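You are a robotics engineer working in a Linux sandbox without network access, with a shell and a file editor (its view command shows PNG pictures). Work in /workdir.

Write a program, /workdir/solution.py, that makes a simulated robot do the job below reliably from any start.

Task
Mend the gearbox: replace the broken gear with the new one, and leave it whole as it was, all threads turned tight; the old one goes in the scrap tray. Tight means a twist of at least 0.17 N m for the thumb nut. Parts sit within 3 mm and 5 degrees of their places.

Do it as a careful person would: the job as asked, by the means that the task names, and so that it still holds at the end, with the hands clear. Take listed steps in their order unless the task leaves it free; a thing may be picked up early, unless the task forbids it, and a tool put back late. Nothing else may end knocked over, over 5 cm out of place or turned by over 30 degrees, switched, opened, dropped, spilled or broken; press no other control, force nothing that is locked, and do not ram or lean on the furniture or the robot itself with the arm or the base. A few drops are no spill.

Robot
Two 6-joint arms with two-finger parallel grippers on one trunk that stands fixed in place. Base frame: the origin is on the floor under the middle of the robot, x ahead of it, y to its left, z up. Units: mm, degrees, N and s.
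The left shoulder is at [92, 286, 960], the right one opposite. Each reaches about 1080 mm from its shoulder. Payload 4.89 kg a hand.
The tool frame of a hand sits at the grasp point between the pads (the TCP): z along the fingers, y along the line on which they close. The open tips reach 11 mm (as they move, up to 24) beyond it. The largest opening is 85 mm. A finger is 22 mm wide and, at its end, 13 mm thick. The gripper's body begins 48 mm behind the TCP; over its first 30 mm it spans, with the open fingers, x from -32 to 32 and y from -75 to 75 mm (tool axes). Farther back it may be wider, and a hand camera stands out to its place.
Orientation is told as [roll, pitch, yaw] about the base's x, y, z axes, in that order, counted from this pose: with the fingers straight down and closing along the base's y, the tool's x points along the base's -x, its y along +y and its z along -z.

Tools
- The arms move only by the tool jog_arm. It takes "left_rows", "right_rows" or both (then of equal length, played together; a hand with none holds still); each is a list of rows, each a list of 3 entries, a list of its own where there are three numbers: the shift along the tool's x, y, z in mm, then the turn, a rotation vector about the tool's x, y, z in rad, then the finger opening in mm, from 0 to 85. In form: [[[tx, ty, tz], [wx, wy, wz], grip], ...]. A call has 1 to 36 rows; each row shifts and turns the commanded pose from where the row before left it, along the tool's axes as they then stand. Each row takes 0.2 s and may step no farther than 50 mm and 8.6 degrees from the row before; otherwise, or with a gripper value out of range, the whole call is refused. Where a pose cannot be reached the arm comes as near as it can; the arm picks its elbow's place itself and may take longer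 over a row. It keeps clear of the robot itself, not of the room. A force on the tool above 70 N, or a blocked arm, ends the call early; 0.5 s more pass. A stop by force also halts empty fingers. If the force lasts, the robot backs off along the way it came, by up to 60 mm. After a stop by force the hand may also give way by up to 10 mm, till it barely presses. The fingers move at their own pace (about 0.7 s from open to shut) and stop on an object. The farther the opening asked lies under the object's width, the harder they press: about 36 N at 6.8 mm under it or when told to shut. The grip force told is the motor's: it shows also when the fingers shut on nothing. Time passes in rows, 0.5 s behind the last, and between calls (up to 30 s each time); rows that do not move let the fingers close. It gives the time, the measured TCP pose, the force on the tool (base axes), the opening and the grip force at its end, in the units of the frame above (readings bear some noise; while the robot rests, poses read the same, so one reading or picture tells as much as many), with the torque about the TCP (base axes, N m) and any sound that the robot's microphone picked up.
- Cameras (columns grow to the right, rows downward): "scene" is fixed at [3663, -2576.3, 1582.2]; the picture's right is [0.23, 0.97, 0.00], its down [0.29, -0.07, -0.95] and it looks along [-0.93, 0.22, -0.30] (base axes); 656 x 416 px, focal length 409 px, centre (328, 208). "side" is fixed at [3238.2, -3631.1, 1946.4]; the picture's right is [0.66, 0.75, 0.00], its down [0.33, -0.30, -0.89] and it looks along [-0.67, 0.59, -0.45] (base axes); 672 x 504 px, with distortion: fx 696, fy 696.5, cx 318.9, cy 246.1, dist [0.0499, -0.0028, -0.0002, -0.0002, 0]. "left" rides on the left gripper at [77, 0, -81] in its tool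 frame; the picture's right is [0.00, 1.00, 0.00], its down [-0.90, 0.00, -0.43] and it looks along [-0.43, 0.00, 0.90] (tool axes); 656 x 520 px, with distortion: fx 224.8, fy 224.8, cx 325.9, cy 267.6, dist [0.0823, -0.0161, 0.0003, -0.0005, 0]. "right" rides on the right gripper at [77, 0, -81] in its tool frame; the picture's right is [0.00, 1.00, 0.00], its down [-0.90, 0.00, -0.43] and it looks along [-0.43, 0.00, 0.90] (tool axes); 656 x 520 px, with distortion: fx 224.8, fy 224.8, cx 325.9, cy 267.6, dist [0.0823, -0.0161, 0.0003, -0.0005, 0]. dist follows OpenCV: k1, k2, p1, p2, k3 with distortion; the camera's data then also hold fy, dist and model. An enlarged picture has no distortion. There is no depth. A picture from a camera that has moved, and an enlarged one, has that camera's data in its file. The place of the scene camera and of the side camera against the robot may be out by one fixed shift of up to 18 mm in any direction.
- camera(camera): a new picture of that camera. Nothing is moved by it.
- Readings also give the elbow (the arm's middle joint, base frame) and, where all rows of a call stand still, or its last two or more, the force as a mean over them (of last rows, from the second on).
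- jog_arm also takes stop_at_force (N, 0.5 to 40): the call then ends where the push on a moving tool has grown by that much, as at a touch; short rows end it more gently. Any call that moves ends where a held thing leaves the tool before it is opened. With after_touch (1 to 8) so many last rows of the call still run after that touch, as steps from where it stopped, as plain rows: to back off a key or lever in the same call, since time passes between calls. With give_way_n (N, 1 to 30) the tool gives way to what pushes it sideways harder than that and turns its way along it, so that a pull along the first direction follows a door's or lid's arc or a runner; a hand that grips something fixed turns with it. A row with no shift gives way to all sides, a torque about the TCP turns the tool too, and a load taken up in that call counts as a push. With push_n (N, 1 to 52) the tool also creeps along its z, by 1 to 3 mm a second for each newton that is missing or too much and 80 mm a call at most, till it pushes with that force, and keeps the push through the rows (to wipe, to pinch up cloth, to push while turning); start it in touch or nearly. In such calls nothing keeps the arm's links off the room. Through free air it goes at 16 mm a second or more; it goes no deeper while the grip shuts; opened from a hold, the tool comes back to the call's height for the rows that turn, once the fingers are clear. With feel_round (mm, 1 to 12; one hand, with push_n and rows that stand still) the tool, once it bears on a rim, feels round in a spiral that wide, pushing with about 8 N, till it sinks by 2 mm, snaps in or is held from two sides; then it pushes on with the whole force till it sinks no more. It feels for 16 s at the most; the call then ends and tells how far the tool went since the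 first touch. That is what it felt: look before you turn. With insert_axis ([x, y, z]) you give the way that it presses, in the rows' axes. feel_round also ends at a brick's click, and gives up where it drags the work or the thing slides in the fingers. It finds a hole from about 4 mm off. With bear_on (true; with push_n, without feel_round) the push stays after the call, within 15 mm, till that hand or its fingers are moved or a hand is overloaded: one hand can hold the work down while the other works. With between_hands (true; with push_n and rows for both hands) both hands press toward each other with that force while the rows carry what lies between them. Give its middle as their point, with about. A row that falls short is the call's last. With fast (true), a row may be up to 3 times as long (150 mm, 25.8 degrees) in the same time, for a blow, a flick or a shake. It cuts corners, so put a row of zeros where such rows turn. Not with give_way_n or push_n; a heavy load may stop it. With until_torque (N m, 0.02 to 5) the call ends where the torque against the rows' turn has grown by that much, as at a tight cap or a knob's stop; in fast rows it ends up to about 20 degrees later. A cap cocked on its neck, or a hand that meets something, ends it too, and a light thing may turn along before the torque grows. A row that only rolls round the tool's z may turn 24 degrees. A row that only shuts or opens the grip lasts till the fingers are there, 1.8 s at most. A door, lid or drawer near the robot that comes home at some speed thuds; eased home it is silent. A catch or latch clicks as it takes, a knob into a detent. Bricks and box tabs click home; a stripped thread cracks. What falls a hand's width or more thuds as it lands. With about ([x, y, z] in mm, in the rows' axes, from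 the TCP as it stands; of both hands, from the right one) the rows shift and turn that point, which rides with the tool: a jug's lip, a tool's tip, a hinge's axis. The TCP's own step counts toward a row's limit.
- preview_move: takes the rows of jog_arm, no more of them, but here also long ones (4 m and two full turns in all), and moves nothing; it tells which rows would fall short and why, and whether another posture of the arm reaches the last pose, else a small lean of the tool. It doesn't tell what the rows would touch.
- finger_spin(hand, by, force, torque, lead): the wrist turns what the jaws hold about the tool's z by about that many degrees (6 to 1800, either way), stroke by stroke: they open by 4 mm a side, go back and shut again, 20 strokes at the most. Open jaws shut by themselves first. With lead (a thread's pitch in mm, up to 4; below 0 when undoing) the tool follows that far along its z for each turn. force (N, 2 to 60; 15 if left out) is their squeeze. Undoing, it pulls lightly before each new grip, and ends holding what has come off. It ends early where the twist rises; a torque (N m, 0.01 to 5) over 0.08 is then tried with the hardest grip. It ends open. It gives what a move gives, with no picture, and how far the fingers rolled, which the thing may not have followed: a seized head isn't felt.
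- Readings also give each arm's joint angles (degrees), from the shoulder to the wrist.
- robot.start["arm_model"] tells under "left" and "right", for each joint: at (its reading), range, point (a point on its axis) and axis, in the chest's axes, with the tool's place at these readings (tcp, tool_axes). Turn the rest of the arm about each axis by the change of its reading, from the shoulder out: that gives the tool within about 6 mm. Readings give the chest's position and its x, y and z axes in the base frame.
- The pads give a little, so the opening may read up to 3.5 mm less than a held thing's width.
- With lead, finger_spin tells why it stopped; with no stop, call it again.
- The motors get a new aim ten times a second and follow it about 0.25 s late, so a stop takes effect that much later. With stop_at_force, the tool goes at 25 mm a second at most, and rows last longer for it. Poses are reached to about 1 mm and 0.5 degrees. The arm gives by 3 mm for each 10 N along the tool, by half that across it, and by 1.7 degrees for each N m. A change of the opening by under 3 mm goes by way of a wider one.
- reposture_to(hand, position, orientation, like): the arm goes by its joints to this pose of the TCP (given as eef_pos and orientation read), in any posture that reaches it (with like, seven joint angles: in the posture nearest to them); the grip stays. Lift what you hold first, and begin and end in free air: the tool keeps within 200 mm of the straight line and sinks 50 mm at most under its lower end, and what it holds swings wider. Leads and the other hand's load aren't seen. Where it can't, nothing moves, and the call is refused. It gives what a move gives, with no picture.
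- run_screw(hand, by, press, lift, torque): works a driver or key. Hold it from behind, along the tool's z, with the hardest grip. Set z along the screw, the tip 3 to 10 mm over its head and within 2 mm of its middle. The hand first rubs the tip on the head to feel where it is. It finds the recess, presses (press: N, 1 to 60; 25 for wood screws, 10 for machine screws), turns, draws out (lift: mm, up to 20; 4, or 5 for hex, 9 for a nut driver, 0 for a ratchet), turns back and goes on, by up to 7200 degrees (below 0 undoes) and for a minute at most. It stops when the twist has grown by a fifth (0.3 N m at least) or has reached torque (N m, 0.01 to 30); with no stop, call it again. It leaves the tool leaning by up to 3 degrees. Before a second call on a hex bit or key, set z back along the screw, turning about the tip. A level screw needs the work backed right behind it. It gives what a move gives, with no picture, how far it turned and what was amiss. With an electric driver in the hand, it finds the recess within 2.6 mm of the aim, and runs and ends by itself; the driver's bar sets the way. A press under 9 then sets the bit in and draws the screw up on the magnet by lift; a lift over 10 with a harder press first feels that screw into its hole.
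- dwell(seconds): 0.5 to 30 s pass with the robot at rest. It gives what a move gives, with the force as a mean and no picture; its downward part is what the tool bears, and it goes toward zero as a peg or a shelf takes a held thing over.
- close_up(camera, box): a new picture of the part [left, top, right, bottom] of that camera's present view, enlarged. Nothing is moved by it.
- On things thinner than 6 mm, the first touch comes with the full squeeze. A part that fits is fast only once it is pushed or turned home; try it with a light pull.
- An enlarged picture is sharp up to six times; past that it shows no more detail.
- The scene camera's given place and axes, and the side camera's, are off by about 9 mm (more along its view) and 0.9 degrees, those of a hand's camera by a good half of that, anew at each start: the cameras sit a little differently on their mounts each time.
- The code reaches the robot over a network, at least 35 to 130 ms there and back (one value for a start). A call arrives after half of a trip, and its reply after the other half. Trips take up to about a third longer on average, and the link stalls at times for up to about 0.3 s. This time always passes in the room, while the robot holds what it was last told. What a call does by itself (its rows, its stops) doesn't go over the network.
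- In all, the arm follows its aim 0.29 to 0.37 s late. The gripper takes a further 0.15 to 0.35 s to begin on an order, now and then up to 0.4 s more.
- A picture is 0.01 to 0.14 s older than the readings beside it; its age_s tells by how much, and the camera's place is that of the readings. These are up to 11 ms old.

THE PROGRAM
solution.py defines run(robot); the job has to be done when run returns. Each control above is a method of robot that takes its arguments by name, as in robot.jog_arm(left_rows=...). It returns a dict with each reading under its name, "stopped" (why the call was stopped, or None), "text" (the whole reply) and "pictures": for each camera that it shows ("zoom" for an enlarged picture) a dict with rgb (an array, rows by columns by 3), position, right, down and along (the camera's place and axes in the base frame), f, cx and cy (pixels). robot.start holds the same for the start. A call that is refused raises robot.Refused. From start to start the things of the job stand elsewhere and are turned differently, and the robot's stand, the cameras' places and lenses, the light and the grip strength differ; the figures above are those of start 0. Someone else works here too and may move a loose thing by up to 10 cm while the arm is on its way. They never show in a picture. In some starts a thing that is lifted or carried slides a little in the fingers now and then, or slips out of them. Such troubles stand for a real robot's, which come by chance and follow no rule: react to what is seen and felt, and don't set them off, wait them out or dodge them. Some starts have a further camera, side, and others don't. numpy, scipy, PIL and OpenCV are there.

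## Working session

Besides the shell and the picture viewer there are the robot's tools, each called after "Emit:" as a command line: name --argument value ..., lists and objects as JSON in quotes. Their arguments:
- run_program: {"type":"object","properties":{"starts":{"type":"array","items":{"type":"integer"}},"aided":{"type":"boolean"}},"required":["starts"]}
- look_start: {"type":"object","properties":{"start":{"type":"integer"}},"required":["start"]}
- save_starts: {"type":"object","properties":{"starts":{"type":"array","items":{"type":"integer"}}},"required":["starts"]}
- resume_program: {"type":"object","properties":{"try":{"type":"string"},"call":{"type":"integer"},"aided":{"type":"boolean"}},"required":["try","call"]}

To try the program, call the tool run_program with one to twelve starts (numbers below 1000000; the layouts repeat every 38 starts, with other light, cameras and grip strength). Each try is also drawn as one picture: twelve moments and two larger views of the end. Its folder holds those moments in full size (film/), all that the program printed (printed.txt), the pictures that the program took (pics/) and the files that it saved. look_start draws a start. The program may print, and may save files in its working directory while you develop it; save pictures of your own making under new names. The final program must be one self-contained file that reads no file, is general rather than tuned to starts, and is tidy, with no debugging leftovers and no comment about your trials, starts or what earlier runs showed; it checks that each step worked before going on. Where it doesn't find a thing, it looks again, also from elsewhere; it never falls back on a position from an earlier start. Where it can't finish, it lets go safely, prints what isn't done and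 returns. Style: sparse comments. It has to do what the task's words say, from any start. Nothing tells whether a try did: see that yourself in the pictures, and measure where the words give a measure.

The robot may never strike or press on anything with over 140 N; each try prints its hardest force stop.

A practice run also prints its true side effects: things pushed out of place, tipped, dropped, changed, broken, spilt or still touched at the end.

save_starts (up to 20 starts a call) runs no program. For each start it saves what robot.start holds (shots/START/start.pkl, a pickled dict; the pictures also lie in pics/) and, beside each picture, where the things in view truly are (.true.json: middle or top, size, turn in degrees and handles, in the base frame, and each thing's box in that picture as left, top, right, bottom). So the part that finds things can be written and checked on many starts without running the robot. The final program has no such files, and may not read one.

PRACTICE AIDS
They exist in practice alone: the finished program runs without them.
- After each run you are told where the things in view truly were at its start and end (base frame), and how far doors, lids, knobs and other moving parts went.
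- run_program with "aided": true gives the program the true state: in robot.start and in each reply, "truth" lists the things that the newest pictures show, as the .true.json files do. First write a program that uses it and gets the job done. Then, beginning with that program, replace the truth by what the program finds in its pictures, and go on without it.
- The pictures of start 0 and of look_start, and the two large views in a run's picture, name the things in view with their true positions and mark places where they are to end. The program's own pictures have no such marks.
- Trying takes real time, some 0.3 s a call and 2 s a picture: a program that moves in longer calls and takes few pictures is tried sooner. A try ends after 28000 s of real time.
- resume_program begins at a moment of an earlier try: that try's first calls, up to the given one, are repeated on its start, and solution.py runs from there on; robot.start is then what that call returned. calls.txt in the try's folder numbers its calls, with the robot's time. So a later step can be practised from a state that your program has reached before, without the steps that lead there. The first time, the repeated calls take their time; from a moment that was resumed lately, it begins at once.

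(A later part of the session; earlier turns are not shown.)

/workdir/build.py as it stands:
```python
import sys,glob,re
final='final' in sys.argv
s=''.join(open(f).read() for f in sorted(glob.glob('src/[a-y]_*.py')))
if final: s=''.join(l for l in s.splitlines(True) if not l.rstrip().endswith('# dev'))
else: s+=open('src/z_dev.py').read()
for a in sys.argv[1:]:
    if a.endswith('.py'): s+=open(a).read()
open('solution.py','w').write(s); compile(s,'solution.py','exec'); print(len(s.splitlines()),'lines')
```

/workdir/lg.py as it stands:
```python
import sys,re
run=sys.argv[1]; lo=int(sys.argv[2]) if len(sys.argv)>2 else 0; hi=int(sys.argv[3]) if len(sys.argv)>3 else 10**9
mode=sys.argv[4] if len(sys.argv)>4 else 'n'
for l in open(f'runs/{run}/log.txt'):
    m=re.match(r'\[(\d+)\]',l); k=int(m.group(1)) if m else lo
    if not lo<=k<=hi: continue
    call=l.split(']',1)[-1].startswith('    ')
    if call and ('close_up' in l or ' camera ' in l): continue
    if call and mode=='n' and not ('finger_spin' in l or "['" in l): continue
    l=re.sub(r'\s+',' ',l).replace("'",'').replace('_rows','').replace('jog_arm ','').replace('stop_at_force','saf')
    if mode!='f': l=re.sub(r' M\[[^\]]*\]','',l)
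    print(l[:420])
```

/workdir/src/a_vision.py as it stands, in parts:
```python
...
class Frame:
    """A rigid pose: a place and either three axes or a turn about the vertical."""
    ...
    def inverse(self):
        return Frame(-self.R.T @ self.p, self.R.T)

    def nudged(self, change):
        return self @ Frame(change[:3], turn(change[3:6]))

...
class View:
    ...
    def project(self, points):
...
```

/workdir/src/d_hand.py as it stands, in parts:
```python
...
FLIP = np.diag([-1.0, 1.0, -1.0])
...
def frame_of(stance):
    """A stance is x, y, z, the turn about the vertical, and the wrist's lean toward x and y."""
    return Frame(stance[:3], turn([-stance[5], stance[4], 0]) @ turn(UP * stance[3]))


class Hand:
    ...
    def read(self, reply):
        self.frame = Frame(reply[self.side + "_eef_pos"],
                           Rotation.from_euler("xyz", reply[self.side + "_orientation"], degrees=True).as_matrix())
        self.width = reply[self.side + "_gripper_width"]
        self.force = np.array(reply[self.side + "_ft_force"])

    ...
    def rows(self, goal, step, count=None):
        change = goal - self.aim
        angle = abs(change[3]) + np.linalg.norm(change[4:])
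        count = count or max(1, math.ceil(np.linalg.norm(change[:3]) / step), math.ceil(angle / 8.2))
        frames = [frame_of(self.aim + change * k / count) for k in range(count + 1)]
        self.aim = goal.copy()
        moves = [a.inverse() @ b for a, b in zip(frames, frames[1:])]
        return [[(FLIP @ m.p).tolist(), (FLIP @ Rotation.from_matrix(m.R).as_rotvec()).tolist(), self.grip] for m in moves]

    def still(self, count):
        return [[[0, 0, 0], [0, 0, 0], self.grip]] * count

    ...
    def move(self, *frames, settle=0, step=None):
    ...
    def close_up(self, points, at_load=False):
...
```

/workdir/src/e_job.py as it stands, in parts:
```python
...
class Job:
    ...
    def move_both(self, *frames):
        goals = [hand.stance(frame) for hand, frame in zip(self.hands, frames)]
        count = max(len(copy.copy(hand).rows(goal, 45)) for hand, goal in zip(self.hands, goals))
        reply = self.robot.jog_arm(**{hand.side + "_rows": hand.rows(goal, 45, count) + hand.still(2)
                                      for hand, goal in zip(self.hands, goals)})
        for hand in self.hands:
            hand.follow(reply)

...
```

```bash
cd /workdir; cat > solution.py <<'EOF'
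import numpy as np
def run(robot):
    last = robot.start
    def go(name, rows, **k):
        nonlocal last
        o = robot.jog_arm(right_rows=rows, **k)
        o2 = robot.jog_arm(right_rows=[[[0,0,0],[0,0,0],60]]*4)
        print(name, np.round(np.subtract(o['right_eef_pos'], last['right_eef_pos']),1), np.round(np.subtract(o2['right_eef_pos'], last['right_eef_pos']),1), np.round(np.subtract(o2['right_orientation'], last['right_orientation']),1))
        last = o2
    go('0', [[[0,0,0],[0,0,0],60]]*3)
    go('.04', [[[0.04,0,1],[0,0,0],60]]*36)
    go('.04', [[[0.04,0,1],[0,0,0],60]]*36)
    go('.04saf', [[[0.04,0,1],[0,0,0],60]]*36, stop_at_force=8)
    go('.04saf', [[[0.04,0,1],[0,0,0],60]]*36, stop_at_force=8)
    go('.14saf', [[[0.14,0,-1],[0,0,0],60]]*36, stop_at_force=8)
    go('.14', [[[0.14,0,-1],[0,0,0],60]]*36)
    go('.44', [[[0.44,0,-1],[0,0,0],60]]*36)
    go('r.0004', [[[0,0,0],[0,0,0.0004],60]]*36)
    go('r.0014', [[[0,0,0],[0,0,0.0014],60]]*36)
    go('r.0044', [[[0,0,0],[0,0,0.0044],60]]*36)
    go('p.0004', [[[0,0,0],[0,0.0004,0],60]]*36)
    go('p.0014', [[[0,0,0],[0,-0.0014,0],60]]*36)
EOF
```

```text
(no output)
```

Emit:
run_program --starts '[1]' --aided true

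```text
start 1: the program ran to its end; ended at 118 s after 26 calls; force stops 0; side effects: none; picture: runs/017_start1/film.png
truly, at the start (base frame, mm): small gear middle [840.0, -14.0, 842.0], turned -72.0 degrees; small gear middle [840.0, -87.0, 842.0], turned -72.0 degrees; new gear middle [761.0, -140.0, 747.0], turned -46.0 degrees; gear cover middle [840.0, -50.0, 860.0], turned -90.0 degrees; thumb nut middle [840.0, 18.0, 862.0], turned -90.0 degrees; thumb nut middle [840.0, -118.0, 862.0], turned -90.0 degrees; broken gear middle [840.0, -50.0, 842.0], turned -90.0 degrees; scrap top [850.0, 109.0, 744.0], turned 170.0 degrees; scrap tray middle [850.0, 109.0, 754.0], turned 170.0 degrees
truly, at the end (base frame, mm): small gear middle [840.0, -14.0, 842.0], turned -72.0 degrees; small gear middle [840.0, -87.0, 842.0], turned -72.0 degrees; new gear middle [761.0, -140.0, 747.0], turned -46.0 degrees; gear cover middle [840.0, -50.0, 860.0], turned -90.0 degrees; thumb nut middle [840.0, 18.0, 862.0], turned -90.0 degrees; thumb nut middle [840.0, -118.0, 862.0], turned -90.0 degrees; broken gear middle [840.0, -50.0, 842.0], turned -90.0 degrees; scrap top [850.0, 109.0, 744.0], turned 170.0 degrees; scrap tray middle [850.0, 109.0, 754.0], turned 170.0 degrees
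0 [ 0.   0.1 -0.1] [ 0.   0.1 -0.1] [0. 0. 0.]
.04 [ -0.1  -0.1 -36.1] [ -0.2  -0.1 -36. ] [0. 0. 0.]
.04 [  0.3   0.1 -36.2] [  0.3   0.1 -36.1] [0. 0. 0.]
.04saf [ -0.7   0.2 -35.6] [ -0.8   0.2 -35.6] [0. 0. 0.]
.04saf [  0.8  -0.4 -36.1] [  0.8  -0.3 -36.1] [0. 0. 0.]
.14saf [-3.5  0.1 35.7] [-3.5  0.1 35.6] [0. 0. 0.]
.14 [-4.3 -0.1 36.6] [-4.2 -0.1 36.7] [0. 0. 0.]
.44 [-13.3   0.7  35.6] [-13.2   0.7  35.5] [0. 0. 0.]
r.0004 [-0.8  0.   0.3] [-0.8  0.   0.3] [ 0.   0.  -0.5]
r.0014 [0.1 0.  0.3] [0.1 0.  0.4] [ 0.  0. -3.]
r.0044 [ 0.   0.  -0.6] [ 0.   0.  -0.6] [ 0.   0.  -9.1]
p.0004 [ 0.  -0.3  0.3] [ 0.  -0.3  0.3] [0.  0.5 0. ]
p.0014 [-0.3  0.2  0.1] [-0.3  0.2  0.1] [-0.2 -2.6  0. ]
```

```bash
cd /workdir; python - <<'EOF'
p='src/d_hand.py'; s=open(p).read()
a=s.index("        frames = [frame_of(self.aim + change"); b=s.index("    def still(self")
s=s[:a]+'''        rows, at = [], frame_of(self.aim)
        for k in range(1, count + 1):
            # The robot takes shifts to a tenth of a millimetre, so each row makes up for the rounding of the last.
            rest = at.inverse() @ frame_of(self.aim + change * k / count)
            shift, rotation = rest.p.round(1), Rotation.from_matrix(rest.R).as_rotvec().round(4)
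            at = at.nudged(np.r_[shift, np.degrees(rotation)])
            rows.append([(FLIP @ shift).tolist(), (FLIP @ rotation).tolist(), self.grip])
        self.aim = goal.copy()
        return rows

'''+s[b:]
open(p,'w').write(s)
EOF
cat > x3.py <<'EOF'


def _run(robot):
    job = Job(robot); L, R = job.hands
    job.move_both(Frame([550, 250, 950]), frame_of([550, -250, 1000, 0, 0, -80]))
    out = []
    for yaw, lean, grip in ((0, 0, 24), (90, 0, 24), (0, 0, 60)):
        L.grip = grip
        L.move(frame_of([600, 150, 900, yaw, 0, lean]), settle=6)
        R.move(frame_of([620, -120, 1010, 0, 0, -80]), settle=4)
        v = R.close_up(L.frame(np.array([[x, y, z] for x in (-130, 130) for y in (-100, 100) for z in (-30, 300)])))
        im = cv2.resize(v.rgb[..., ::-1], None, fx=2, fy=2, interpolation=cv2.INTER_CUBIC)
        im = (255 * (im / 255.) ** 0.6).astype(np.uint8)
        for a in range(-120, 121, 20):
            for z in range(-20, 301, 20):
                u = v.project(L.frame([a, 0, z] if yaw == 0 else [0, a, z])) * 2 + 0.5
                cv2.circle(im, tuple(np.round(u).astype(int)), 3 if a == 0 or z % 100 == 0 else 2, (0, 255, 0) if a == 0 or z % 100 == 0 else (0, 0, 255), -1)
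        cv2.imwrite(f'hand{len(out)}.png', im); out.append(1)
EOF
python build.py x3.py
```

```text
1298 lines
```

Emit:
run_program --starts '[1]' --aided true

```text
start 1: the program ran to its end; ended at 21 s after 10 calls; force stops 0; side effects: none; picture: runs/018_start1/film.png
truly, at the start (base frame, mm): small gear middle [840.0, -14.0, 842.0], turned -72.0 degrees; small gear middle [840.0, -87.0, 842.0], turned -72.0 degrees; new gear middle [761.0, -140.0, 747.0], turned -46.0 degrees; gear cover middle [840.0, -50.0, 860.0], turned -90.0 degrees; thumb nut middle [840.0, 18.0, 862.0], turned -90.0 degrees; thumb nut middle [840.0, -118.0, 862.0], turned -90.0 degrees; broken gear middle [840.0, -50.0, 842.0], turned -90.0 degrees; scrap top [850.0, 109.0, 744.0], turned 170.0 degrees; scrap tray middle [850.0, 109.0, 754.0], turned 170.0 degrees
truly, at the end (base frame, mm): small gear middle [840.0, -14.0, 842.0], turned -72.0 degrees; small gear middle [840.0, -87.0, 842.0], turned -72.0 degrees; new gear middle [761.0, -140.0, 747.0], turned -46.0 degrees; gear cover middle [840.0, -50.0, 860.0], turned -90.0 degrees; thumb nut middle [840.0, 18.0, 862.0], turned -90.0 degrees; thumb nut middle [840.0, -118.0, 862.0], turned -90.0 degrees; broken gear middle [840.0, -50.0, 842.0], turned -90.0 degrees; scrap top [850.0, 109.0, 744.0], turned 170.0 degrees; scrap tray middle [850.0, 109.0, 754.0], turned 170.0 degrees; orange ball middle [822.0, -404.0, 765.0], turned -170.0 degrees; ball dish middle [822.0, -404.0, 749.0], turned -73.0 degrees
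```

```bash
cd /workdir; python - <<'EOF'
import cv2,numpy as np
ims=[cv2.imread(f'runs/018_start1/hand{k}.png') for k in (0,1)]
print([i.shape for i in ims])
cv2.imwrite('v/m.png',np.hstack([i[::-1,::-1][:, 200:1100] for i in ims]))
EOF
python lg.py 018_start1 0 20 a | cut -c1-200
```

```text
[(1042, 1312, 3), (1042, 1312, 3)]
[1] 3.20 {left: 12, right: 12} l [550.3, 251.4, 950.1] [0.0, 0.0, 0.0] F[-0.2, -0.5, -0.6] w85.0 g0.1 r [550.5, -249.2, 1001.6] [79.8, 0.1, -0.2] F[-0.9, -0.1, -0.2] w85.4 g0.2 
[2] 5.80 {left: 9} l [599.8, 148.3, 901.9] [0.0, 0.0, 0.0] F[0.6, 0.2, 0.4] w24.0 g0.0 
[3] 8.20 {right: 8} r [620.4, -119.3, 1009.7] [79.8, 0.1, -0.2] F[-0.3, 0.7, 0.9] w85.4 g0.1 
[5] 13.10 {left: 17} l [600.1, 150.3, 900.1] [0.1, 0.1, 89.8] F[-0.1, -0.2, 0.5] w24.0 g0.0 
[6] 14.70 {right: 4} r [620.4, -119.2, 1009.7] [79.8, 0.1, -0.2] F[1.1, 0.1, -0.5] w85.4 g0.0 
[8] 19.60 {left: 17} l [600.0, 149.8, 899.4] [0.1, 0.1, -0.1] F[-0.1, 0.7, 0.4] w60.1 g0.0 
[9] 21.20 {right: 4} r [620.4, -119.2, 1009.7] [79.8, 0.1, -0.2] F[1.2, 0.4, 0.2] w85.4 g0.1 
```

View /workdir/v/m.png

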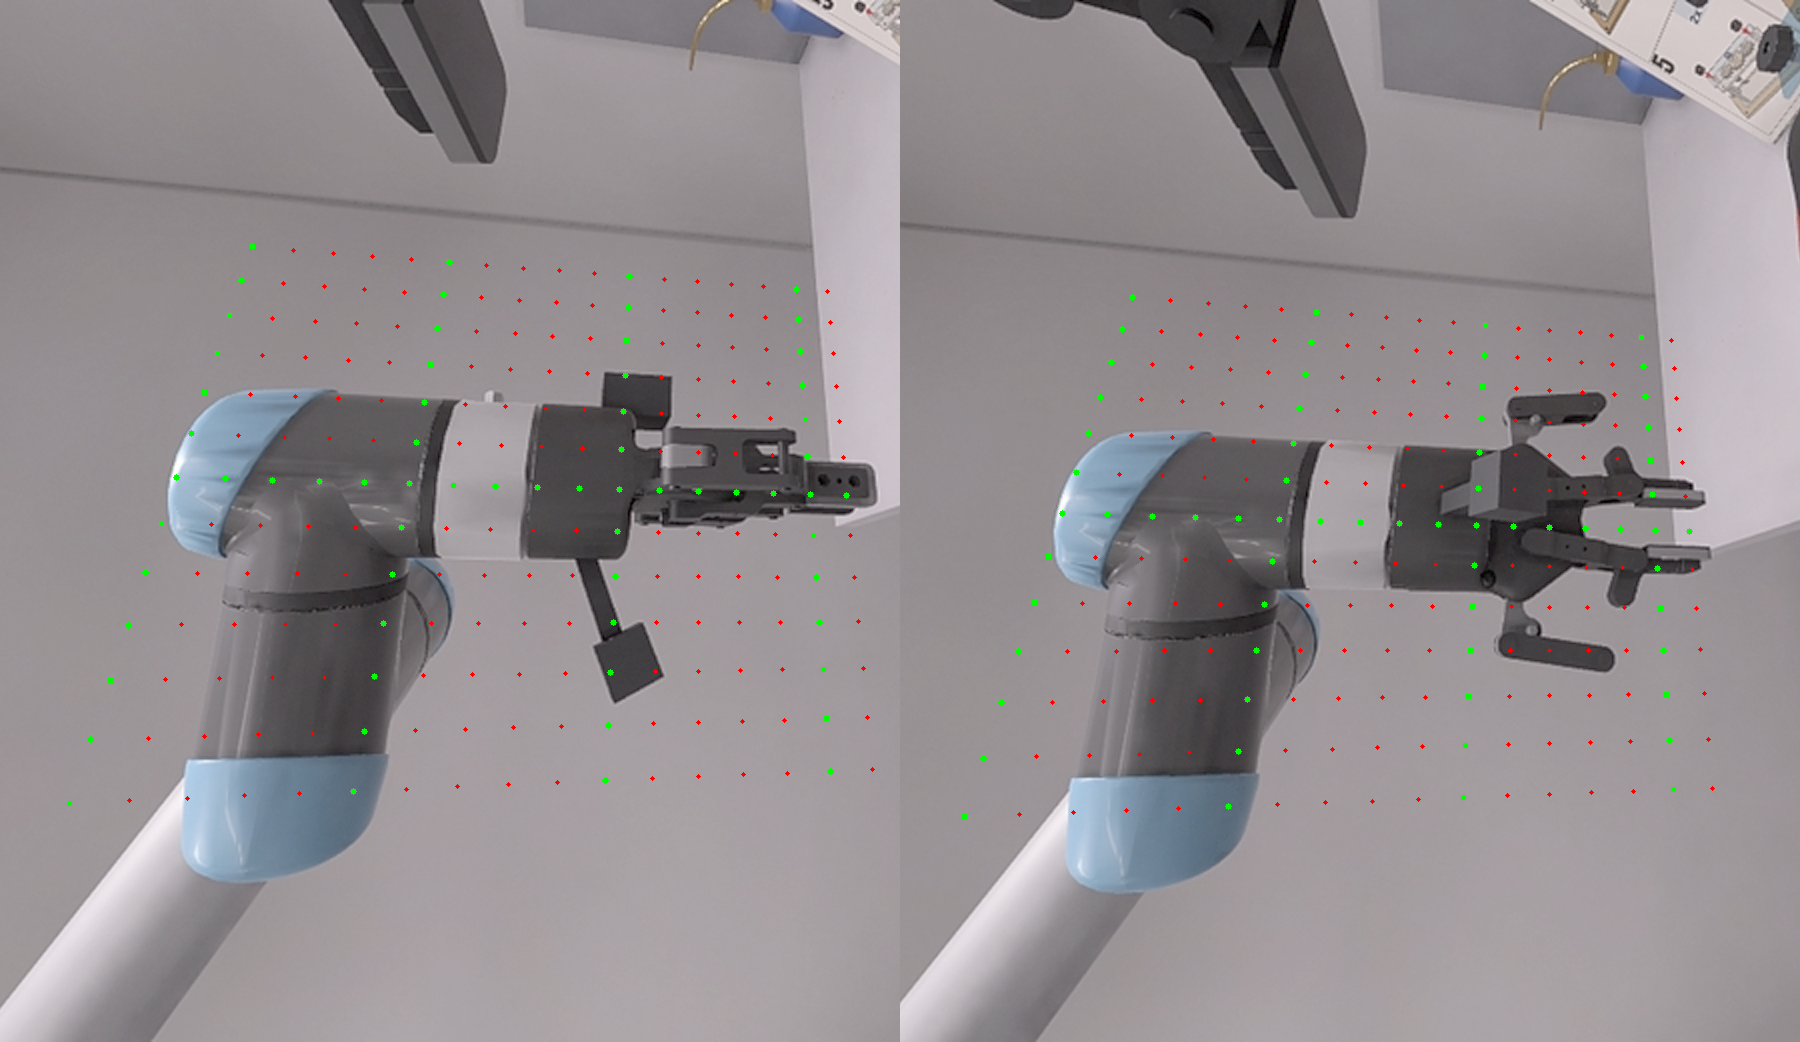

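```bash
cd /workdir; ls runs/016_start3/ | grep fit | paste -sd' '; python - <<'EOF'
import cv2,numpy as np,glob
ims=[cv2.imread('runs/016_start8/pics/139_zoom.png')[::-1,::-1][130:330,0:200], cv2.imread('runs/016_start8/pics/104_zoom.png')[::-1,::-1][20:260,190:430]]
ims=[cv2.resize((255*(i/255.)**0.6).astype(np.uint8),(500,500),interpolation=cv2.INTER_CUBIC) for i in ims]
cv2.imwrite('v/m.png',np.hstack(ims))
EOF
```

```text
fit_045_021.jpg fit_062_022.jpg fit_075_023.jpg fit_089_024.jpg fit_096_025.jpg fit_096_026.jpg fit_098_027.jpg fit_104_028.jpg fit_112_029.jpg fit_114_030.jpg fit_120_031.jpg fit_125_032.jpg fit_128_033.jpg fit_134_034.jpg fit_148_035.jpg fit_151_036.jpg fit_157_037.jpg fit_169_038.jpg
```

View /workdir/v/m.png

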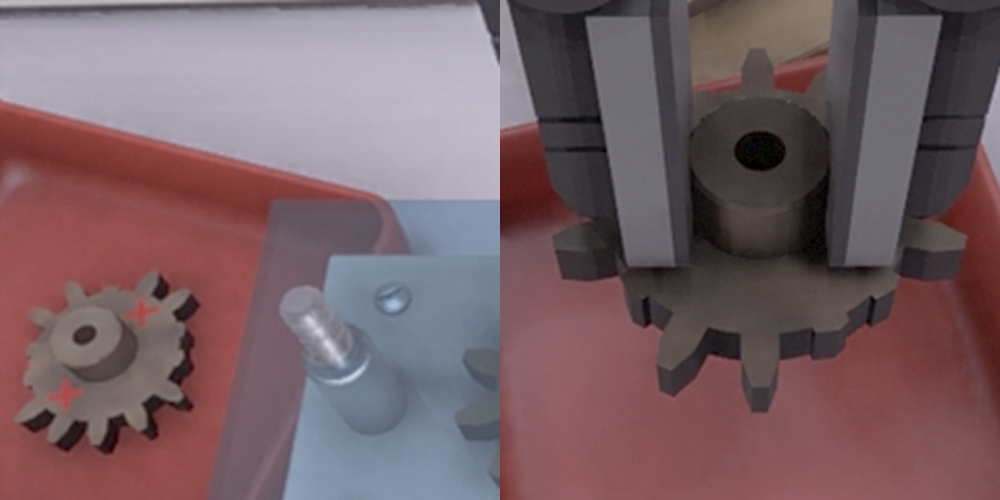

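```bash
cd /workdir && ls && ls src runs | head -80 && wc -l src/*.py && cat build.py && cat src/a_vision.py
```

```text
G.pkl
an1.py
build.py
dev.py
he.pkl
kin.py
lg.py
lib0.py
lib1.py
lib2.py
mont.py
pics
rot.py
runs
shots
solution.py
src
start0
summ.py
t1.py
t2.py
t3.py
t4.py
t5.py
t6.py
t7.py
v
v1.py
x1.py
x2.py
x3.py
runs:
003_start7
004_start7
005_start7
006_start7
007_start7
008_start7
009_start0
009_start1
009_start10
009_start15
009_start2
009_start3
009_start4
009_start5
009_start6
009_start7
009_start8
009_start9
010_start0
010_start15
010_start3
010_start6
010_start7
011_start0
011_start15
011_start6
011_start7
012_start6
013_start7
014_start7
016_start0
016_start1
016_start10
016_start11
016_start12
016_start15
016_start2
016_start3
016_start4
016_start5
016_start8
016_start9
017_start1
018_start1

src:
a_vision.py
b_shapes.py
c_bench.py
d_hand.py
e_job.py
z_dev.py
  297 src/a_vision.py
  139 src/b_shapes.py
   90 src/c_bench.py
  191 src/d_hand.py
  453 src/e_job.py
  110 src/z_dev.py
 1280 total
import sys,glob,re
final='final' in sys.argv
s=''.join(open(f).read() for f in sorted(glob.glob('src/[a-y]_*.py')))
if final: s=''.join(l for l in s.splitlines(True) if not l.rstrip().endswith('# dev'))
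else: s+=open('src/z_dev.py').read()
for a in sys.argv[1:]:
    if a.endswith('.py'): s+=open(a).read()
open('solution.py','w').write(s); compile(s,'solution.py','exec'); print(len(s.splitlines()),'lines')
"""Mends the gearbox: nuts and cover off, broken gear into the scrap tray, new gear in, cover and nuts back on."""
import copy
import math

import cv2
import numpy as np
from scipy import ndimage
from scipy.optimize import least_squares
from scipy.spatial.transform import Rotation

UP = np.array([0.0, 0.0, 1.0])


class Mishap(Exception):
    """A step went wrong and may be tried again."""


# ---- Geometry (mm and degrees)

def unit(v):
    return v / np.maximum(np.linalg.norm(v, axis=-1, keepdims=True), 1e-9)


def turn(vector):
    return Rotation.from_rotvec(np.asarray(vector, float), degrees=True).as_matrix()


def wrap(angle, period=360.0):
    return (angle + period / 2) % period - period / 2


def bearing(v):
    return math.degrees(math.atan2(v[1], v[0]))


def apart(a, b):
    return np.linalg.norm(np.asarray(a)[..., :2] - np.asarray(b)[..., :2], axis=-1)


def lifted(xy, z=0.0):
    return np.c_[xy, np.full(len(xy), z)]


def ring(radius, count=96):
    angle = np.arange(count) * 2 * np.pi / count
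    return np.c_[np.cos(angle), np.sin(angle)] * (radius(angle)[:, None] if callable(radius) else radius)


def oblong(half_x, half_y, corner=0.5):
    arc = ring(corner, 32)
    return np.vstack([arc.take(range(8 * k, 8 * k + 9), 0, mode="wrap") + np.multiply(sign, [half_x - corner, half_y - corner])
                      for k, sign in enumerate([(1, 1), (-1, 1), (-1, -1), (1, -1)])])


def spaced(curve, step):
    """Evenly spaced points of a closed curve, and its direction there."""
    closed = np.vstack([curve, curve[:1]])
    run = np.r_[0, np.cumsum(np.linalg.norm(np.diff(closed, axis=0), axis=1))]
    marks = np.arange(step / 2, run[-1], step)
    before, at, after = (np.stack([np.interp((marks + shift) % run[-1], run, c) for c in closed.T], 1)
                         for shift in (-0.1, 0, 0.1))
    return at, unit(after - before)


class Frame:
    """A rigid pose: a place and either three axes or a turn about the vertical."""

    def __init__(self, p, R=0.0):
        self.p = np.array(p, float)
        self.R = turn(UP * R) if np.isscalar(R) else R

    def __call__(self, points):
        return np.asarray(points, float) @ self.R.T + self.p

    def __matmul__(self, other):
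        return Frame(self(other.p), self.R @ other.R)

    def inverse(self):
        return Frame(-self.R.T @ self.p, self.R.T)

    def nudged(self, change):
        return self @ Frame(change[:3], turn(change[3:6]))

    def raised(self, height):
        return Frame(self.p + height * UP, self.R)

    @property
    def yaw(self):
        return bearing(self.R[:, 0])

    @property
    def tilt(self):
        return math.degrees(math.acos(np.clip(self.R[2, 2], -1, 1)))


# ---- Pictures

class Lens:
    """What is learnt about one hand camera: its mounting error and its colour cast."""

    def __init__(self):
        self.error = np.zeros(6)
        self.white = np.ones(3)


class View:
    """A picture with its geometry and its colour channels."""

    def __init__(self, picture, lens):
        self.lens = lens
        self.rgb = np.asarray(picture["rgb"])
        self.size = np.array(self.rgb.shape[1::-1])
        self.given = Frame(picture["position"], np.c_[picture["right"], picture["down"], picture["along"]])
        self.f = np.array([picture["f"], picture.get("fy", picture["f"])])
        self.centre = np.array([picture["cx"], picture["cy"]]) - 0.5
        self.dist = np.array(picture.get("dist", np.zeros(5)), float)
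        self.veil = lambda points: np.zeros(len(points), bool)
        self.channels = {}

    @property
    def camera(self):
        return self.given.nudged(self.lens.error)

    def project(self, points):
        local = self.camera.inverse()(points)
        xy = np.clip(local[..., :2] / np.maximum(local[..., 2:], 1e-3), -50, 50)
        if self.dist.any():
            k1, k2, p1, p2, k3 = self.dist
            x, y = xy[..., 0], xy[..., 1]
            r2 = np.minimum(x * x + y * y, 4.0)
            gain = 1 + r2 * (k1 + r2 * (k2 + r2 * k3))
            xy = np.stack([x * gain + 2 * p1 * x * y + p2 * (r2 + 2 * x * x),
                           y * gain + p1 * (r2 + 2 * y * y) + 2 * p2 * x * y], -1)
        return xy * self.f + self.centre

    def ray(self, pixel):
        xy = ((np.asarray(pixel, float) - self.centre) / self.f).reshape(1, 1, 2)
        return self.camera.R @ unit(np.r_[cv2.undistortPoints(xy, np.eye(3), self.dist).ravel(), 1])

    def at_height(self, pixel, z):
        ray, origin = self.ray(pixel), self.camera.p
        return origin + ray * (z - origin[2]) / min(ray[2], -1e-3)

    def inside(self, pixels, margin=0):
        return ((pixels >= margin) & (pixels <= self.size - 1 - margin)).all(-1)

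    def pixel_area(self, point):
        """How many square mm, across the line of sight, one pixel covers at a point."""
        local = self.camera.inverse()(point)
        return max(local[2], 1.0) ** 3 / np.linalg.norm(local) / self.f.prod()

    def channel(self, name):
        if not self.channels:
            smooth = cv2.GaussianBlur(self.rgb.astype(np.float32), (0, 0), 0.8)
            r, g, b = np.moveaxis(np.log(smooth / self.lens.white.astype(np.float32) + 10), -1, 0)
            light = (r + g + b) / 3
            self.channels = dict(light=light, dark=np.percentile(light, 92) - np.maximum(r, b), yellow=r - b,
                                 blue=b - r, red=r - g, brass=(r + g) / 2 - b + 0.5 * r)
        return self.channels[name]

    def sample(self, image, pixels, outside=np.nan):
        values = ndimage.map_coordinates(image, [pixels[..., 1], pixels[..., 0]], order=1, mode="nearest")
        return np.where(self.inside(pixels), values, outside)

    def balance(self):
        """Takes the brightest large surface, the bench, as white."""
        pixels = self.rgb.reshape(-1, 3).astype(float)
        level = pixels.min(1)
        low, high = np.percentile(level, [82, 97])
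        white = np.median(pixels[(level >= low) & (level <= high)], 0)
        self.lens.white = white / white.mean()
        self.channels = {}


# ---- Fitting outlines to pictures

class Outline:
    """A closed curve drawn up from low to high; the channel is higher inside it than outside."""

    def __init__(self, curve, low, high, channel, step, at=(0, 0)):
        xy, tangent = spaced(curve, step)
        self.xy, self.normal = xy + at, lifted(tangent[:, ::-1] * (1, -1))
        self.low, self.high, self.channel = low, high, channel

    def seen_from(self, eye):
        facing = ((eye[:2] - self.xy) * self.normal[:, :2]).sum(1) > 0
        near, far = (self.low, self.high) if eye[2] > self.high else (self.high, self.low)
        return np.c_[self.xy, np.where(facing, near, far)]


def hidden(points, eye, blockers):
    """Which points lie behind an upright box (x, y, half_x, half_y, low, high); without half_y, a cylinder."""
    result = np.zeros(len(points), bool)
    for x, y, half_x, half_y, low, high in blockers:
        for z in np.linspace(low, high, 2 + int((high - low) / 3)):
            part = (z - points[:, 2]) / (eye[2] - points[:, 2] + 1e-9)
            offset = np.abs(points[:, :2] + part[:, None] * (eye[:2] - points[:, :2]) - (x, y))
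            within = np.hypot(*offset.T) < half_x if half_y is None else (offset < (half_x, half_y)).all(1)
            result |= within & (part > 1e-4) & (part < 1)
    return result


class Shape:
    """The outlines of a thing, whose frame lies in the middle of its underside, and what hides them."""

    def __init__(self, outlines, blockers=()):
        self.outlines, self.blockers = outlines, blockers

    def visible(self, view, frame):
        eye = frame.inverse()(view.camera.p)
        for outline in self.outlines:
            points = outline.seen_from(eye)
            shown = view.inside(view.project(frame(points)), 3) & ~view.veil(frame(points))
            shown &= ~hidden(points, eye, self.blockers)
            yield points[shown], outline.normal[shown], view.channel(outline.channel)


class Matches:
    """Points of a shape's outline, each paired with the picture edge found across from it."""

    def __init__(self, view, shape, frame, reach):
        self.view = view
        steps = np.arange(-reach - 1.5, reach + 1.6, 0.5)
        offsets = steps[2:-2]
        found = []
        for points, normals, image in shape.visible(view, frame):
            pixels = view.project(frame(points))
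            along = unit(view.project(frame(points + 0.1 * np.cross(UP, normals))) - pixels)
            across = along[:, ::-1] * (1, -1)
            across *= np.sign(((view.project(frame(points + 0.1 * normals)) - pixels) * across).sum(1))[:, None]
            line = pixels[:, None] + steps[:, None] * across[:, None]
            profile = sum(view.sample(image, line + k * along[:, None]) for k in (-0.8, 0, 0.8)) / 3
            fall = np.nan_to_num(profile[:, :-4] - profile[:, 4:])
            peak = (fall[:, 1:-1] >= fall[:, :-2]) & (fall[:, 1:-1] >= fall[:, 2:])
            best = 1 + np.argmax(peak * fall[:, 1:-1] * (1 - 0.5 * (offsets[1:-1] / reach) ** 2), 1)
            rows = np.arange(len(best))
            before, top, after = (fall[rows, best + k] for k in (-1, 0, 1))
            shift = offsets[best] + np.clip(0.25 * (before - after) / np.minimum(before - 2 * top + after, -1e-6), -1, 1)
            weight = np.clip(top / 0.15, 0, 1) * (top > 0.04) * peak[rows, best - 1]
            found.append((points, pixels + shift[:, None] * across, across, weight))
        self.points, self.pixels, self.across, self.weight = (np.concatenate(a) for a in zip(*found))

    def misses(self, frame):
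        return ((self.view.project(frame(self.points)) - self.pixels) * self.across).sum(1)

    def residuals(self, frame):
        return self.weight * self.misses(frame)

    def share(self, frame):
        """The part of the visible outline that lies on an edge."""
        if len(self.weight) < 25:
            return 0.0
        tolerance = max(1.2, 0.25 / math.sqrt(self.view.pixel_area(frame.p)))
        return float(((np.abs(self.misses(frame)) < tolerance) & (self.weight > 0.3)).mean())


def solve(residuals, start, spread, scale):
    """Robust least squares; spread tells how far each unknown may be from zero."""
    def terms(x):
        r = residuals(x) / scale
        return np.r_[np.sign(r) * np.sqrt(np.log1p(r * r)), x / spread]

    return least_squares(terms, start, x_scale=np.minimum(spread, 1.0), max_nfev=12).x


def scan(view, shape, pivot, within, spread):
    """Tries ever closer clouds of poses for the one with the most contrast across the outline."""
    random = np.random.default_rng(0)
    best, width = np.zeros((1, 6)), 1.5 * spread
    for probe, count in ((2.0, 1200), (1.4, 600), (0.9, 500), (0.6, 400)):
        tries = np.vstack([best, best[random.integers(len(best), size=count)] + random.uniform(-1, 1, (count, 6)) * width])
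        turns, score = turn(tries[:, 3:]).transpose(0, 2, 1), np.zeros(len(tries))
        for points, normals, image in shape.visible(view, pivot.nudged(best[0]) @ within):
            inner, outer = (view.sample(image, view.project(pivot(within((points + side * normals)[::2]) @ turns + tries[:, None, :3])))
                            for side in (-probe, probe))
            score += np.clip(np.nan_to_num(inner - outer), -0.3, 0.3).sum(1)
        best, width = tries[np.argsort(-score)[:6]], width * 0.35
    return best[0]


def fit(view, shape, frame, spread, axes=None):
    """Shifts and turns a frame till the shape lies on the picture's edges; gives it and the share that matches."""
    spread = np.array(spread, float)
    pivot = Frame(frame.p, frame.R if axes is None else axes)
    within = pivot.inverse() @ frame
    free, change = spread > 0, scan(view, shape, pivot, within, spread)

    def moved(x):
        change[free] = x
        return pivot.nudged(change) @ within

    x = change[free]
    for reach in (7, 4, 2.5):
        matches = Matches(view, shape, moved(x), reach)
        x = solve(lambda y: matches.residuals(moved(y)), x, spread[free], reach / 4)
    show(view, shape, moved(x), matches)  # dev
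    return moved(x), matches.share(moved(x))
```

```bash
cd /workdir && cat src/b_shapes.py src/c_bench.py
```

```text
# ---- The gearbox and its parts

STUD, PINION = 68.0, 36.5
GEAR_SEAT, COVER_SEAT, NUT_SEAT = 94.6, 111.0, 115.0
PIN_TOP, STUD_TOP, BOX_TOP = 110.0, 126.0, 129.0
THREAD, PITCH, TIGHT = 6.3, 1.0, 0.34
TOOTH, PINION_TOOTH = 360 / 14, 360 / 10
KNOB = np.array([0, 0, COVER_SEAT + 11.5])
BOX_CORNERS = np.vstack([lifted(oblong(105, 50)), lifted(oblong(84, 30), BOX_TOP)])
BOX_SOLIDS = [(0, -2.5, 100, 45, 0, 8), (0, 0, 81, 29, 8, 94), (0, 0, 81, 24, 94, NUT_SEAT), (0, 0, 81, 13, NUT_SEAT, BOX_TOP)]


def gear_shape(teeth, root, tip):
    flank = [(root - 0.12, 2.0), (tip - 3.0, 2.0), (tip, 0.8)]
    tooth = np.array([(x, -y) for x, y in flank] + flank[::-1])
    rim = np.vstack([tooth @ turn(UP * 360 * k / teeth)[:2, :2].T for k in range(teeth)])
    return Shape([Outline(rim, 6, 6, "brass", 0.8), Outline(ring(2.75), 15, 15, "dark", 0.6)], [(0, 0, 8.3, None, 6.5, 14.9)])


def nut_outline(x=0.0, z=0.0):
    return Outline(ring(lambda a: 11.88 + 0.5 * np.cos(12 * a)), z + 3.8, z + 13, "dark", 0.7, (x, 0))


def cover_outlines(z=0.0):
    return [Outline(oblong(79.9, 23.9), z + 1, z + 3.9, "blue", 2.0), Outline(ring(7.5), z + 4, z + 17.7, "blue", 1.0)]


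GEAR = gear_shape(14, 17.25, 23.55)
SMALL_GEAR = gear_shape(10, 11.25, 17.55)
NUT = Shape([nut_outline()])
COVER = Shape(cover_outlines(), [(0, 0, 7, None, 5, 17)])
TRAY = Shape([Outline(oblong(59.5, 49.5, 12), 22, 27, "red", 2.0)])
GEARBOX = Shape([Outline(oblong(99.75, 44.8, 1.0), 0, 8.2, "yellow", 2.5, (0, -2.5)), *cover_outlines(COVER_SEAT),
                 *(nut_outline(x, NUT_SEAT) for x in (-STUD, STUD))],
                [(0, 0, 81, 29, 88, 94), (0, 0, 80, 24, 112.5, 114), (0, 0, 7, None, 116, 128),
                 *((x, 0, 11.3, None, 120, 127) for x in (-STUD, STUD))])


class Part:
    """A loose thing: how it looks, how it is held, where it belongs, and where it is now."""

    def __init__(self, name, kind, seat=None, place="box"):
        self.name, self.seat, self.frame, self.place = name, seat, seat, place
        self.shape, self.colour, self.area, self.middle, self.period, rim, self.width, self.grip_height = {
            "nut": (NUT, "black", (330, 1000), 8.5, 30, ring(12.5), 24.5, 26.5),
            "cover": (COVER, "blue", (90, 500), 11.5, 180, oblong(80, 24), 16, 29),
            "gear": (GEAR, "brass", (450, 1800), 7, TOOTH, ring(23.5), 16, 31.2),
            "tray": (TRAY, "red", (3000, 16000), 14, 180, oblong(60, 50, 12), 0, 0)}[kind]
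        self.kind, self.likeness = kind, 0.6
        self.footprint = np.vstack([lifted(spaced(rim * part, 6)[0]) for part in (1, 0.7, 0.4, 0.15)])

    def surroundings(self, frame, margin):
        """Points that bound the part, with a margin all round."""
        rim = frame(self.footprint + margin * unit(self.footprint))
        return np.vstack([rim, rim + 2 * self.middle * UP])


def blobs(view, colour, without=()):
    """The middles and sizes, in pixels, of the patches of a colour that lie outside some convex bodies."""
    blue, red, yellow, dark = map(view.channel, ("blue", "red", "yellow", "dark"))
    mask = dict(blue=(blue > 0.62) & (blue + red > 0.25),
                brass=(yellow > 0.38) & (red < 0.55 * yellow) & (dark < 1.5),
                black=(dark > 0.95) & (np.abs(yellow) < 0.35),
                red=(red > 0.55) & (yellow < 1.35 * red))[colour].astype(np.uint8)
    for corners in without:
        cv2.fillConvexPoly(mask, cv2.convexHull(np.round(view.project(corners)).astype(np.int32)), 0)
    count, _, stats, centres = cv2.connectedComponentsWithStats(mask)
    return [(centres[k], stats[k, cv2.CC_STAT_AREA]) for k in range(1, count) if stats[k, cv2.CC_STAT_AREA] >= 6]


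def box_likeness(view, knob):
    """How well two dark nuts and a blue plate surround a knob, and the turn at which they do."""
    yaws = np.arange(0, 180, 2.0)
    way = lifted(ring(1.0, 180)[:90])[:, None]

    def values(channel, places, z):
        x, y = np.array(places, float).T[:, None, :, None]
        return view.sample(view.channel(channel), view.project(knob + x * way + y * np.cross(UP, way) + z * UP), 0)

    dark = np.minimum(*(values("dark", ring(7.5, 8) + (x, 0), 2).mean(1) for x in (-STUD, STUD)))
    blue = np.clip(values("blue", [(x, y) for x in (-50, -22, 22, 50) for y in (-19, 19)], -7), 0, 0.3).mean(1)
    score = np.clip(dark - 0.4, 0, 1.2) * np.clip(10 * blue, 0, 1)
    best = int(np.argmax(ndimage.uniform_filter1d(score, 5, mode="wrap")))
    return score[best], yaws[best]


def find_gearbox(views):
    """Triangulates the blue knob that has a thumb nut on either side."""
    sights = [(view, view.ray(pixel), area) for view in views for pixel, area in blobs(view, "blue")]
    best, found = 0.35, None
    for k, (one, a, area_a) in enumerate(sights):
        for two, b, area_b in sights[:k]:
            if one is two or a @ b > math.cos(math.radians(20)):
                continue
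            s, t = np.linalg.lstsq(np.c_[a, -b], two.camera.p - one.camera.p, rcond=None)[0]
            p, q = one.camera.p + s * a, two.camera.p + t * b
            areas = area_a * one.pixel_area(p), area_b * two.pixel_area(q)
            if min(s, t) < 80 or np.linalg.norm(p - q) > 25 or min(areas) < 60 or max(areas) > 700:
                continue
            (score_a, yaw_a), (score_b, yaw_b) = box_likeness(one, p), box_likeness(two, q)
            if min(score_a, score_b) > best and abs(wrap(yaw_a - yaw_b, 180)) < 12:
                best = min(score_a, score_b)
                found = Frame((p + q) / 2 - KNOB, yaw_a + wrap(yaw_b - yaw_a, 180) / 2)
    return found


def calibrate(views, box):
    """Finds the gearbox's pose and the cameras' mounting errors together; gives the pose and the views that agree."""
    fits = {0: [], 180: []}
    for view in views:
        knob = box(KNOB)
        spots = [view.at_height(pixel, knob[2]) for pixel, area in blobs(view, "blue") if area * view.pixel_area(knob) > 60]
        spot = min(spots, key=lambda p: apart(p, knob), default=knob)
        for half_turn, found in fits.items():
            found.append((view, *fit(view, GEARBOX, Frame(spot - KNOB, box.yaw + half_turn), [2, 2, 6, 0.7, 0.7, 2.5])))
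    half_turn = max(fits, key=lambda k: sum(share for _, _, share in fits[k]))
    box = Frame(box.p, box.yaw + half_turn)
    matches = [Matches(view, GEARBOX, frame, 2.5) for view, frame, share in fits[half_turn] if share > 0.55]
    if not matches:
        return box, []
    lenses = list({id(view.lens): view.lens for view in views}.values())

    def placed(x):
        for k, lens in enumerate(lenses):
            lens.error = x[4 + 6 * k:10 + 6 * k].copy()
        return box.nudged(np.r_[x[:3], 0, 0, x[3]])

    def residuals(x):
        frame = placed(x)
        return np.concatenate([m.residuals(frame) for m in matches])

    spread = np.r_[30, 30, 30, 10, np.tile([4, 4, 4, 0.5, 0.5, 0.5], len(lenses))]
    x = np.r_[np.zeros(4), np.concatenate([lens.error for lens in lenses])]
    for scale in (30, 4, 1):
        x = solve(residuals, x, spread, scale)
    frame = placed(x)
    return frame, [m.view for m in matches if m.share(frame) > 0.5]


# ---- The bench

def bare_pixels(view, seeds):
    """The plain, uncoloured patches of a picture that hold many of the seeds, points on the bench."""
    slope = 0
    for name in ("light", "yellow"):
        smooth = cv2.GaussianBlur(view.channel(name), (0, 0), 0.7)
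        slope = np.maximum(slope, np.hypot(*np.gradient(smooth)))
    plain = (slope < 0.022) & (np.abs(view.channel("yellow")) < 0.16) & (np.abs(view.channel("red")) < 0.13)
    labels, _ = ndimage.label(ndimage.binary_erosion(plain & (view.channel("dark") < 0.9), iterations=3, border_value=1))
    pixels = view.project(seeds)
    x, y = np.round(pixels[view.inside(pixels)]).astype(int).T
    names, counts = np.unique(labels[y, x][labels[y, x] > 0], return_counts=True)
    return ndimage.binary_dilation(np.isin(labels, names[counts >= 0.12 * counts.sum()]), iterations=4).astype(np.float32)


class Bench:
    """A map of the bench top: where it is bare, and how high things may stand on it."""
    CELL, CORNER, CELLS, TALLEST = 5.0, np.array([250.0, -750.0]), (230, 300), 290
    MARGINS = (0, 10, 20, 35)

    def __init__(self, box, views):
        self.z = box.p[2]
        self.points = lifted(np.indices(self.CELLS).reshape(2, -1).T * self.CELL + self.CORNER, self.z).reshape(*self.CELLS, 3)
        seeds = box(lifted(spaced(oblong(140, 85, 40), 8)[0]))
        masks = [bare_pixels(view, seeds) for view in views]
        self.masks = masks  # dev
        heights = np.full(self.CELLS, float(self.TALLEST))
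        for height in range(0, self.TALLEST, 10):
            unknown = heights == self.TALLEST
            votes = sum(view.sample(mask, view.project(self.points[unknown] + height * UP), 0) > 0.5
                        for view, mask in zip(views, masks))
            heights[unknown] = np.where(votes >= 2, height, self.TALLEST)
        labels, _ = ndimage.label(heights == 0)
        self.bare = labels == np.argmax(np.bincount(labels.ravel())[1:]) + 1
        outline = cv2.convexHull(np.argwhere(self.bare)[:, ::-1].astype(np.int32))
        self.top = cv2.fillConvexPoly(np.zeros(self.CELLS, np.uint8), outline, 1) > 0
        self.edge = ndimage.distance_transform_edt(self.top) * self.CELL
        tall = ((heights == self.TALLEST) & (self.edge > 15)).astype(np.uint8)
        tall = cv2.morphologyEx(tall, cv2.MORPH_CLOSE, self.disc(45)) > 0
        heights *= self.edge > 15
        heights[tall] = self.TALLEST
        # The tall thing behind the work, the leaflet, leans away from it.
        for depth in range(120, 0, -5):
            heights[tall & ~tall[self.cells(self.points - depth * box.R[:, 1])]] = 30 + 2.1 * depth
        local = box.inverse()(self.points)[..., :2]
        heights[(np.abs(local) < (108, 55)).all(-1)] = 0
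        for x, y, half_x, half_y, _, high in BOX_SOLIDS:
            heights[(np.abs(local - (x, y)) < (half_x + 2, half_y + 2)).all(-1)] = high
        self.fixed = heights
        self.furnish([])

    def disc(self, radius):
        return cv2.getStructuringElement(cv2.MORPH_ELLIPSE, (2 * round(radius / self.CELL) + 1,) * 2)

    def cells(self, points):
        cells = np.round((np.asarray(points)[..., :2] - self.CORNER) / self.CELL).astype(int)
        return tuple(np.moveaxis(np.clip(cells, 0, np.array(self.CELLS) - 1), -1, 0))

    def forget(self, point, radius):
        """Takes a loose thing out of the map."""
        self.fixed[(apart(self.points, point) < radius) & (self.fixed < 60)] = 0

    def furnish(self, parts):
        """Brings the loose parts into the map as they lie now."""
        heights, free = self.fixed.copy(), self.bare.copy()
        for part in parts:
            cells = self.cells(part.frame(part.footprint))
            heights[cells], free[cells] = np.maximum(heights[cells], 2 * part.middle), False
        self.heights = [cv2.dilate(heights, self.disc(margin)) for margin in self.MARGINS]
        self.room = ndimage.distance_transform_edt(free) * self.CELL

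    def headroom(self, points, level=2):
        return points[..., 2] - self.z - self.heights[level][self.cells(points)]

    def risk(self, points):
        """A measure of how near to something the points of a hand come."""
        return sum(np.clip(3 - self.headroom(points, level), 0, 30).sum() / 3 ** level for level in range(len(self.MARGINS)))

    def confirm_bare(self, view, points):
        """Checks a patch of the bench in a new picture, and notes it if something lies there now."""
        points = points[~view.veil(points)]
        yellow, red, dark = (view.sample(view.channel(name), view.project(points), 0) for name in ("yellow", "red", "dark"))
        taken = points[(np.abs(yellow) > 0.25) | (red > 0.3) | (dark > 1.15)]
        if len(taken) <= 2:
            return True
        self.bare[self.cells(taken)] = False
        return False
```

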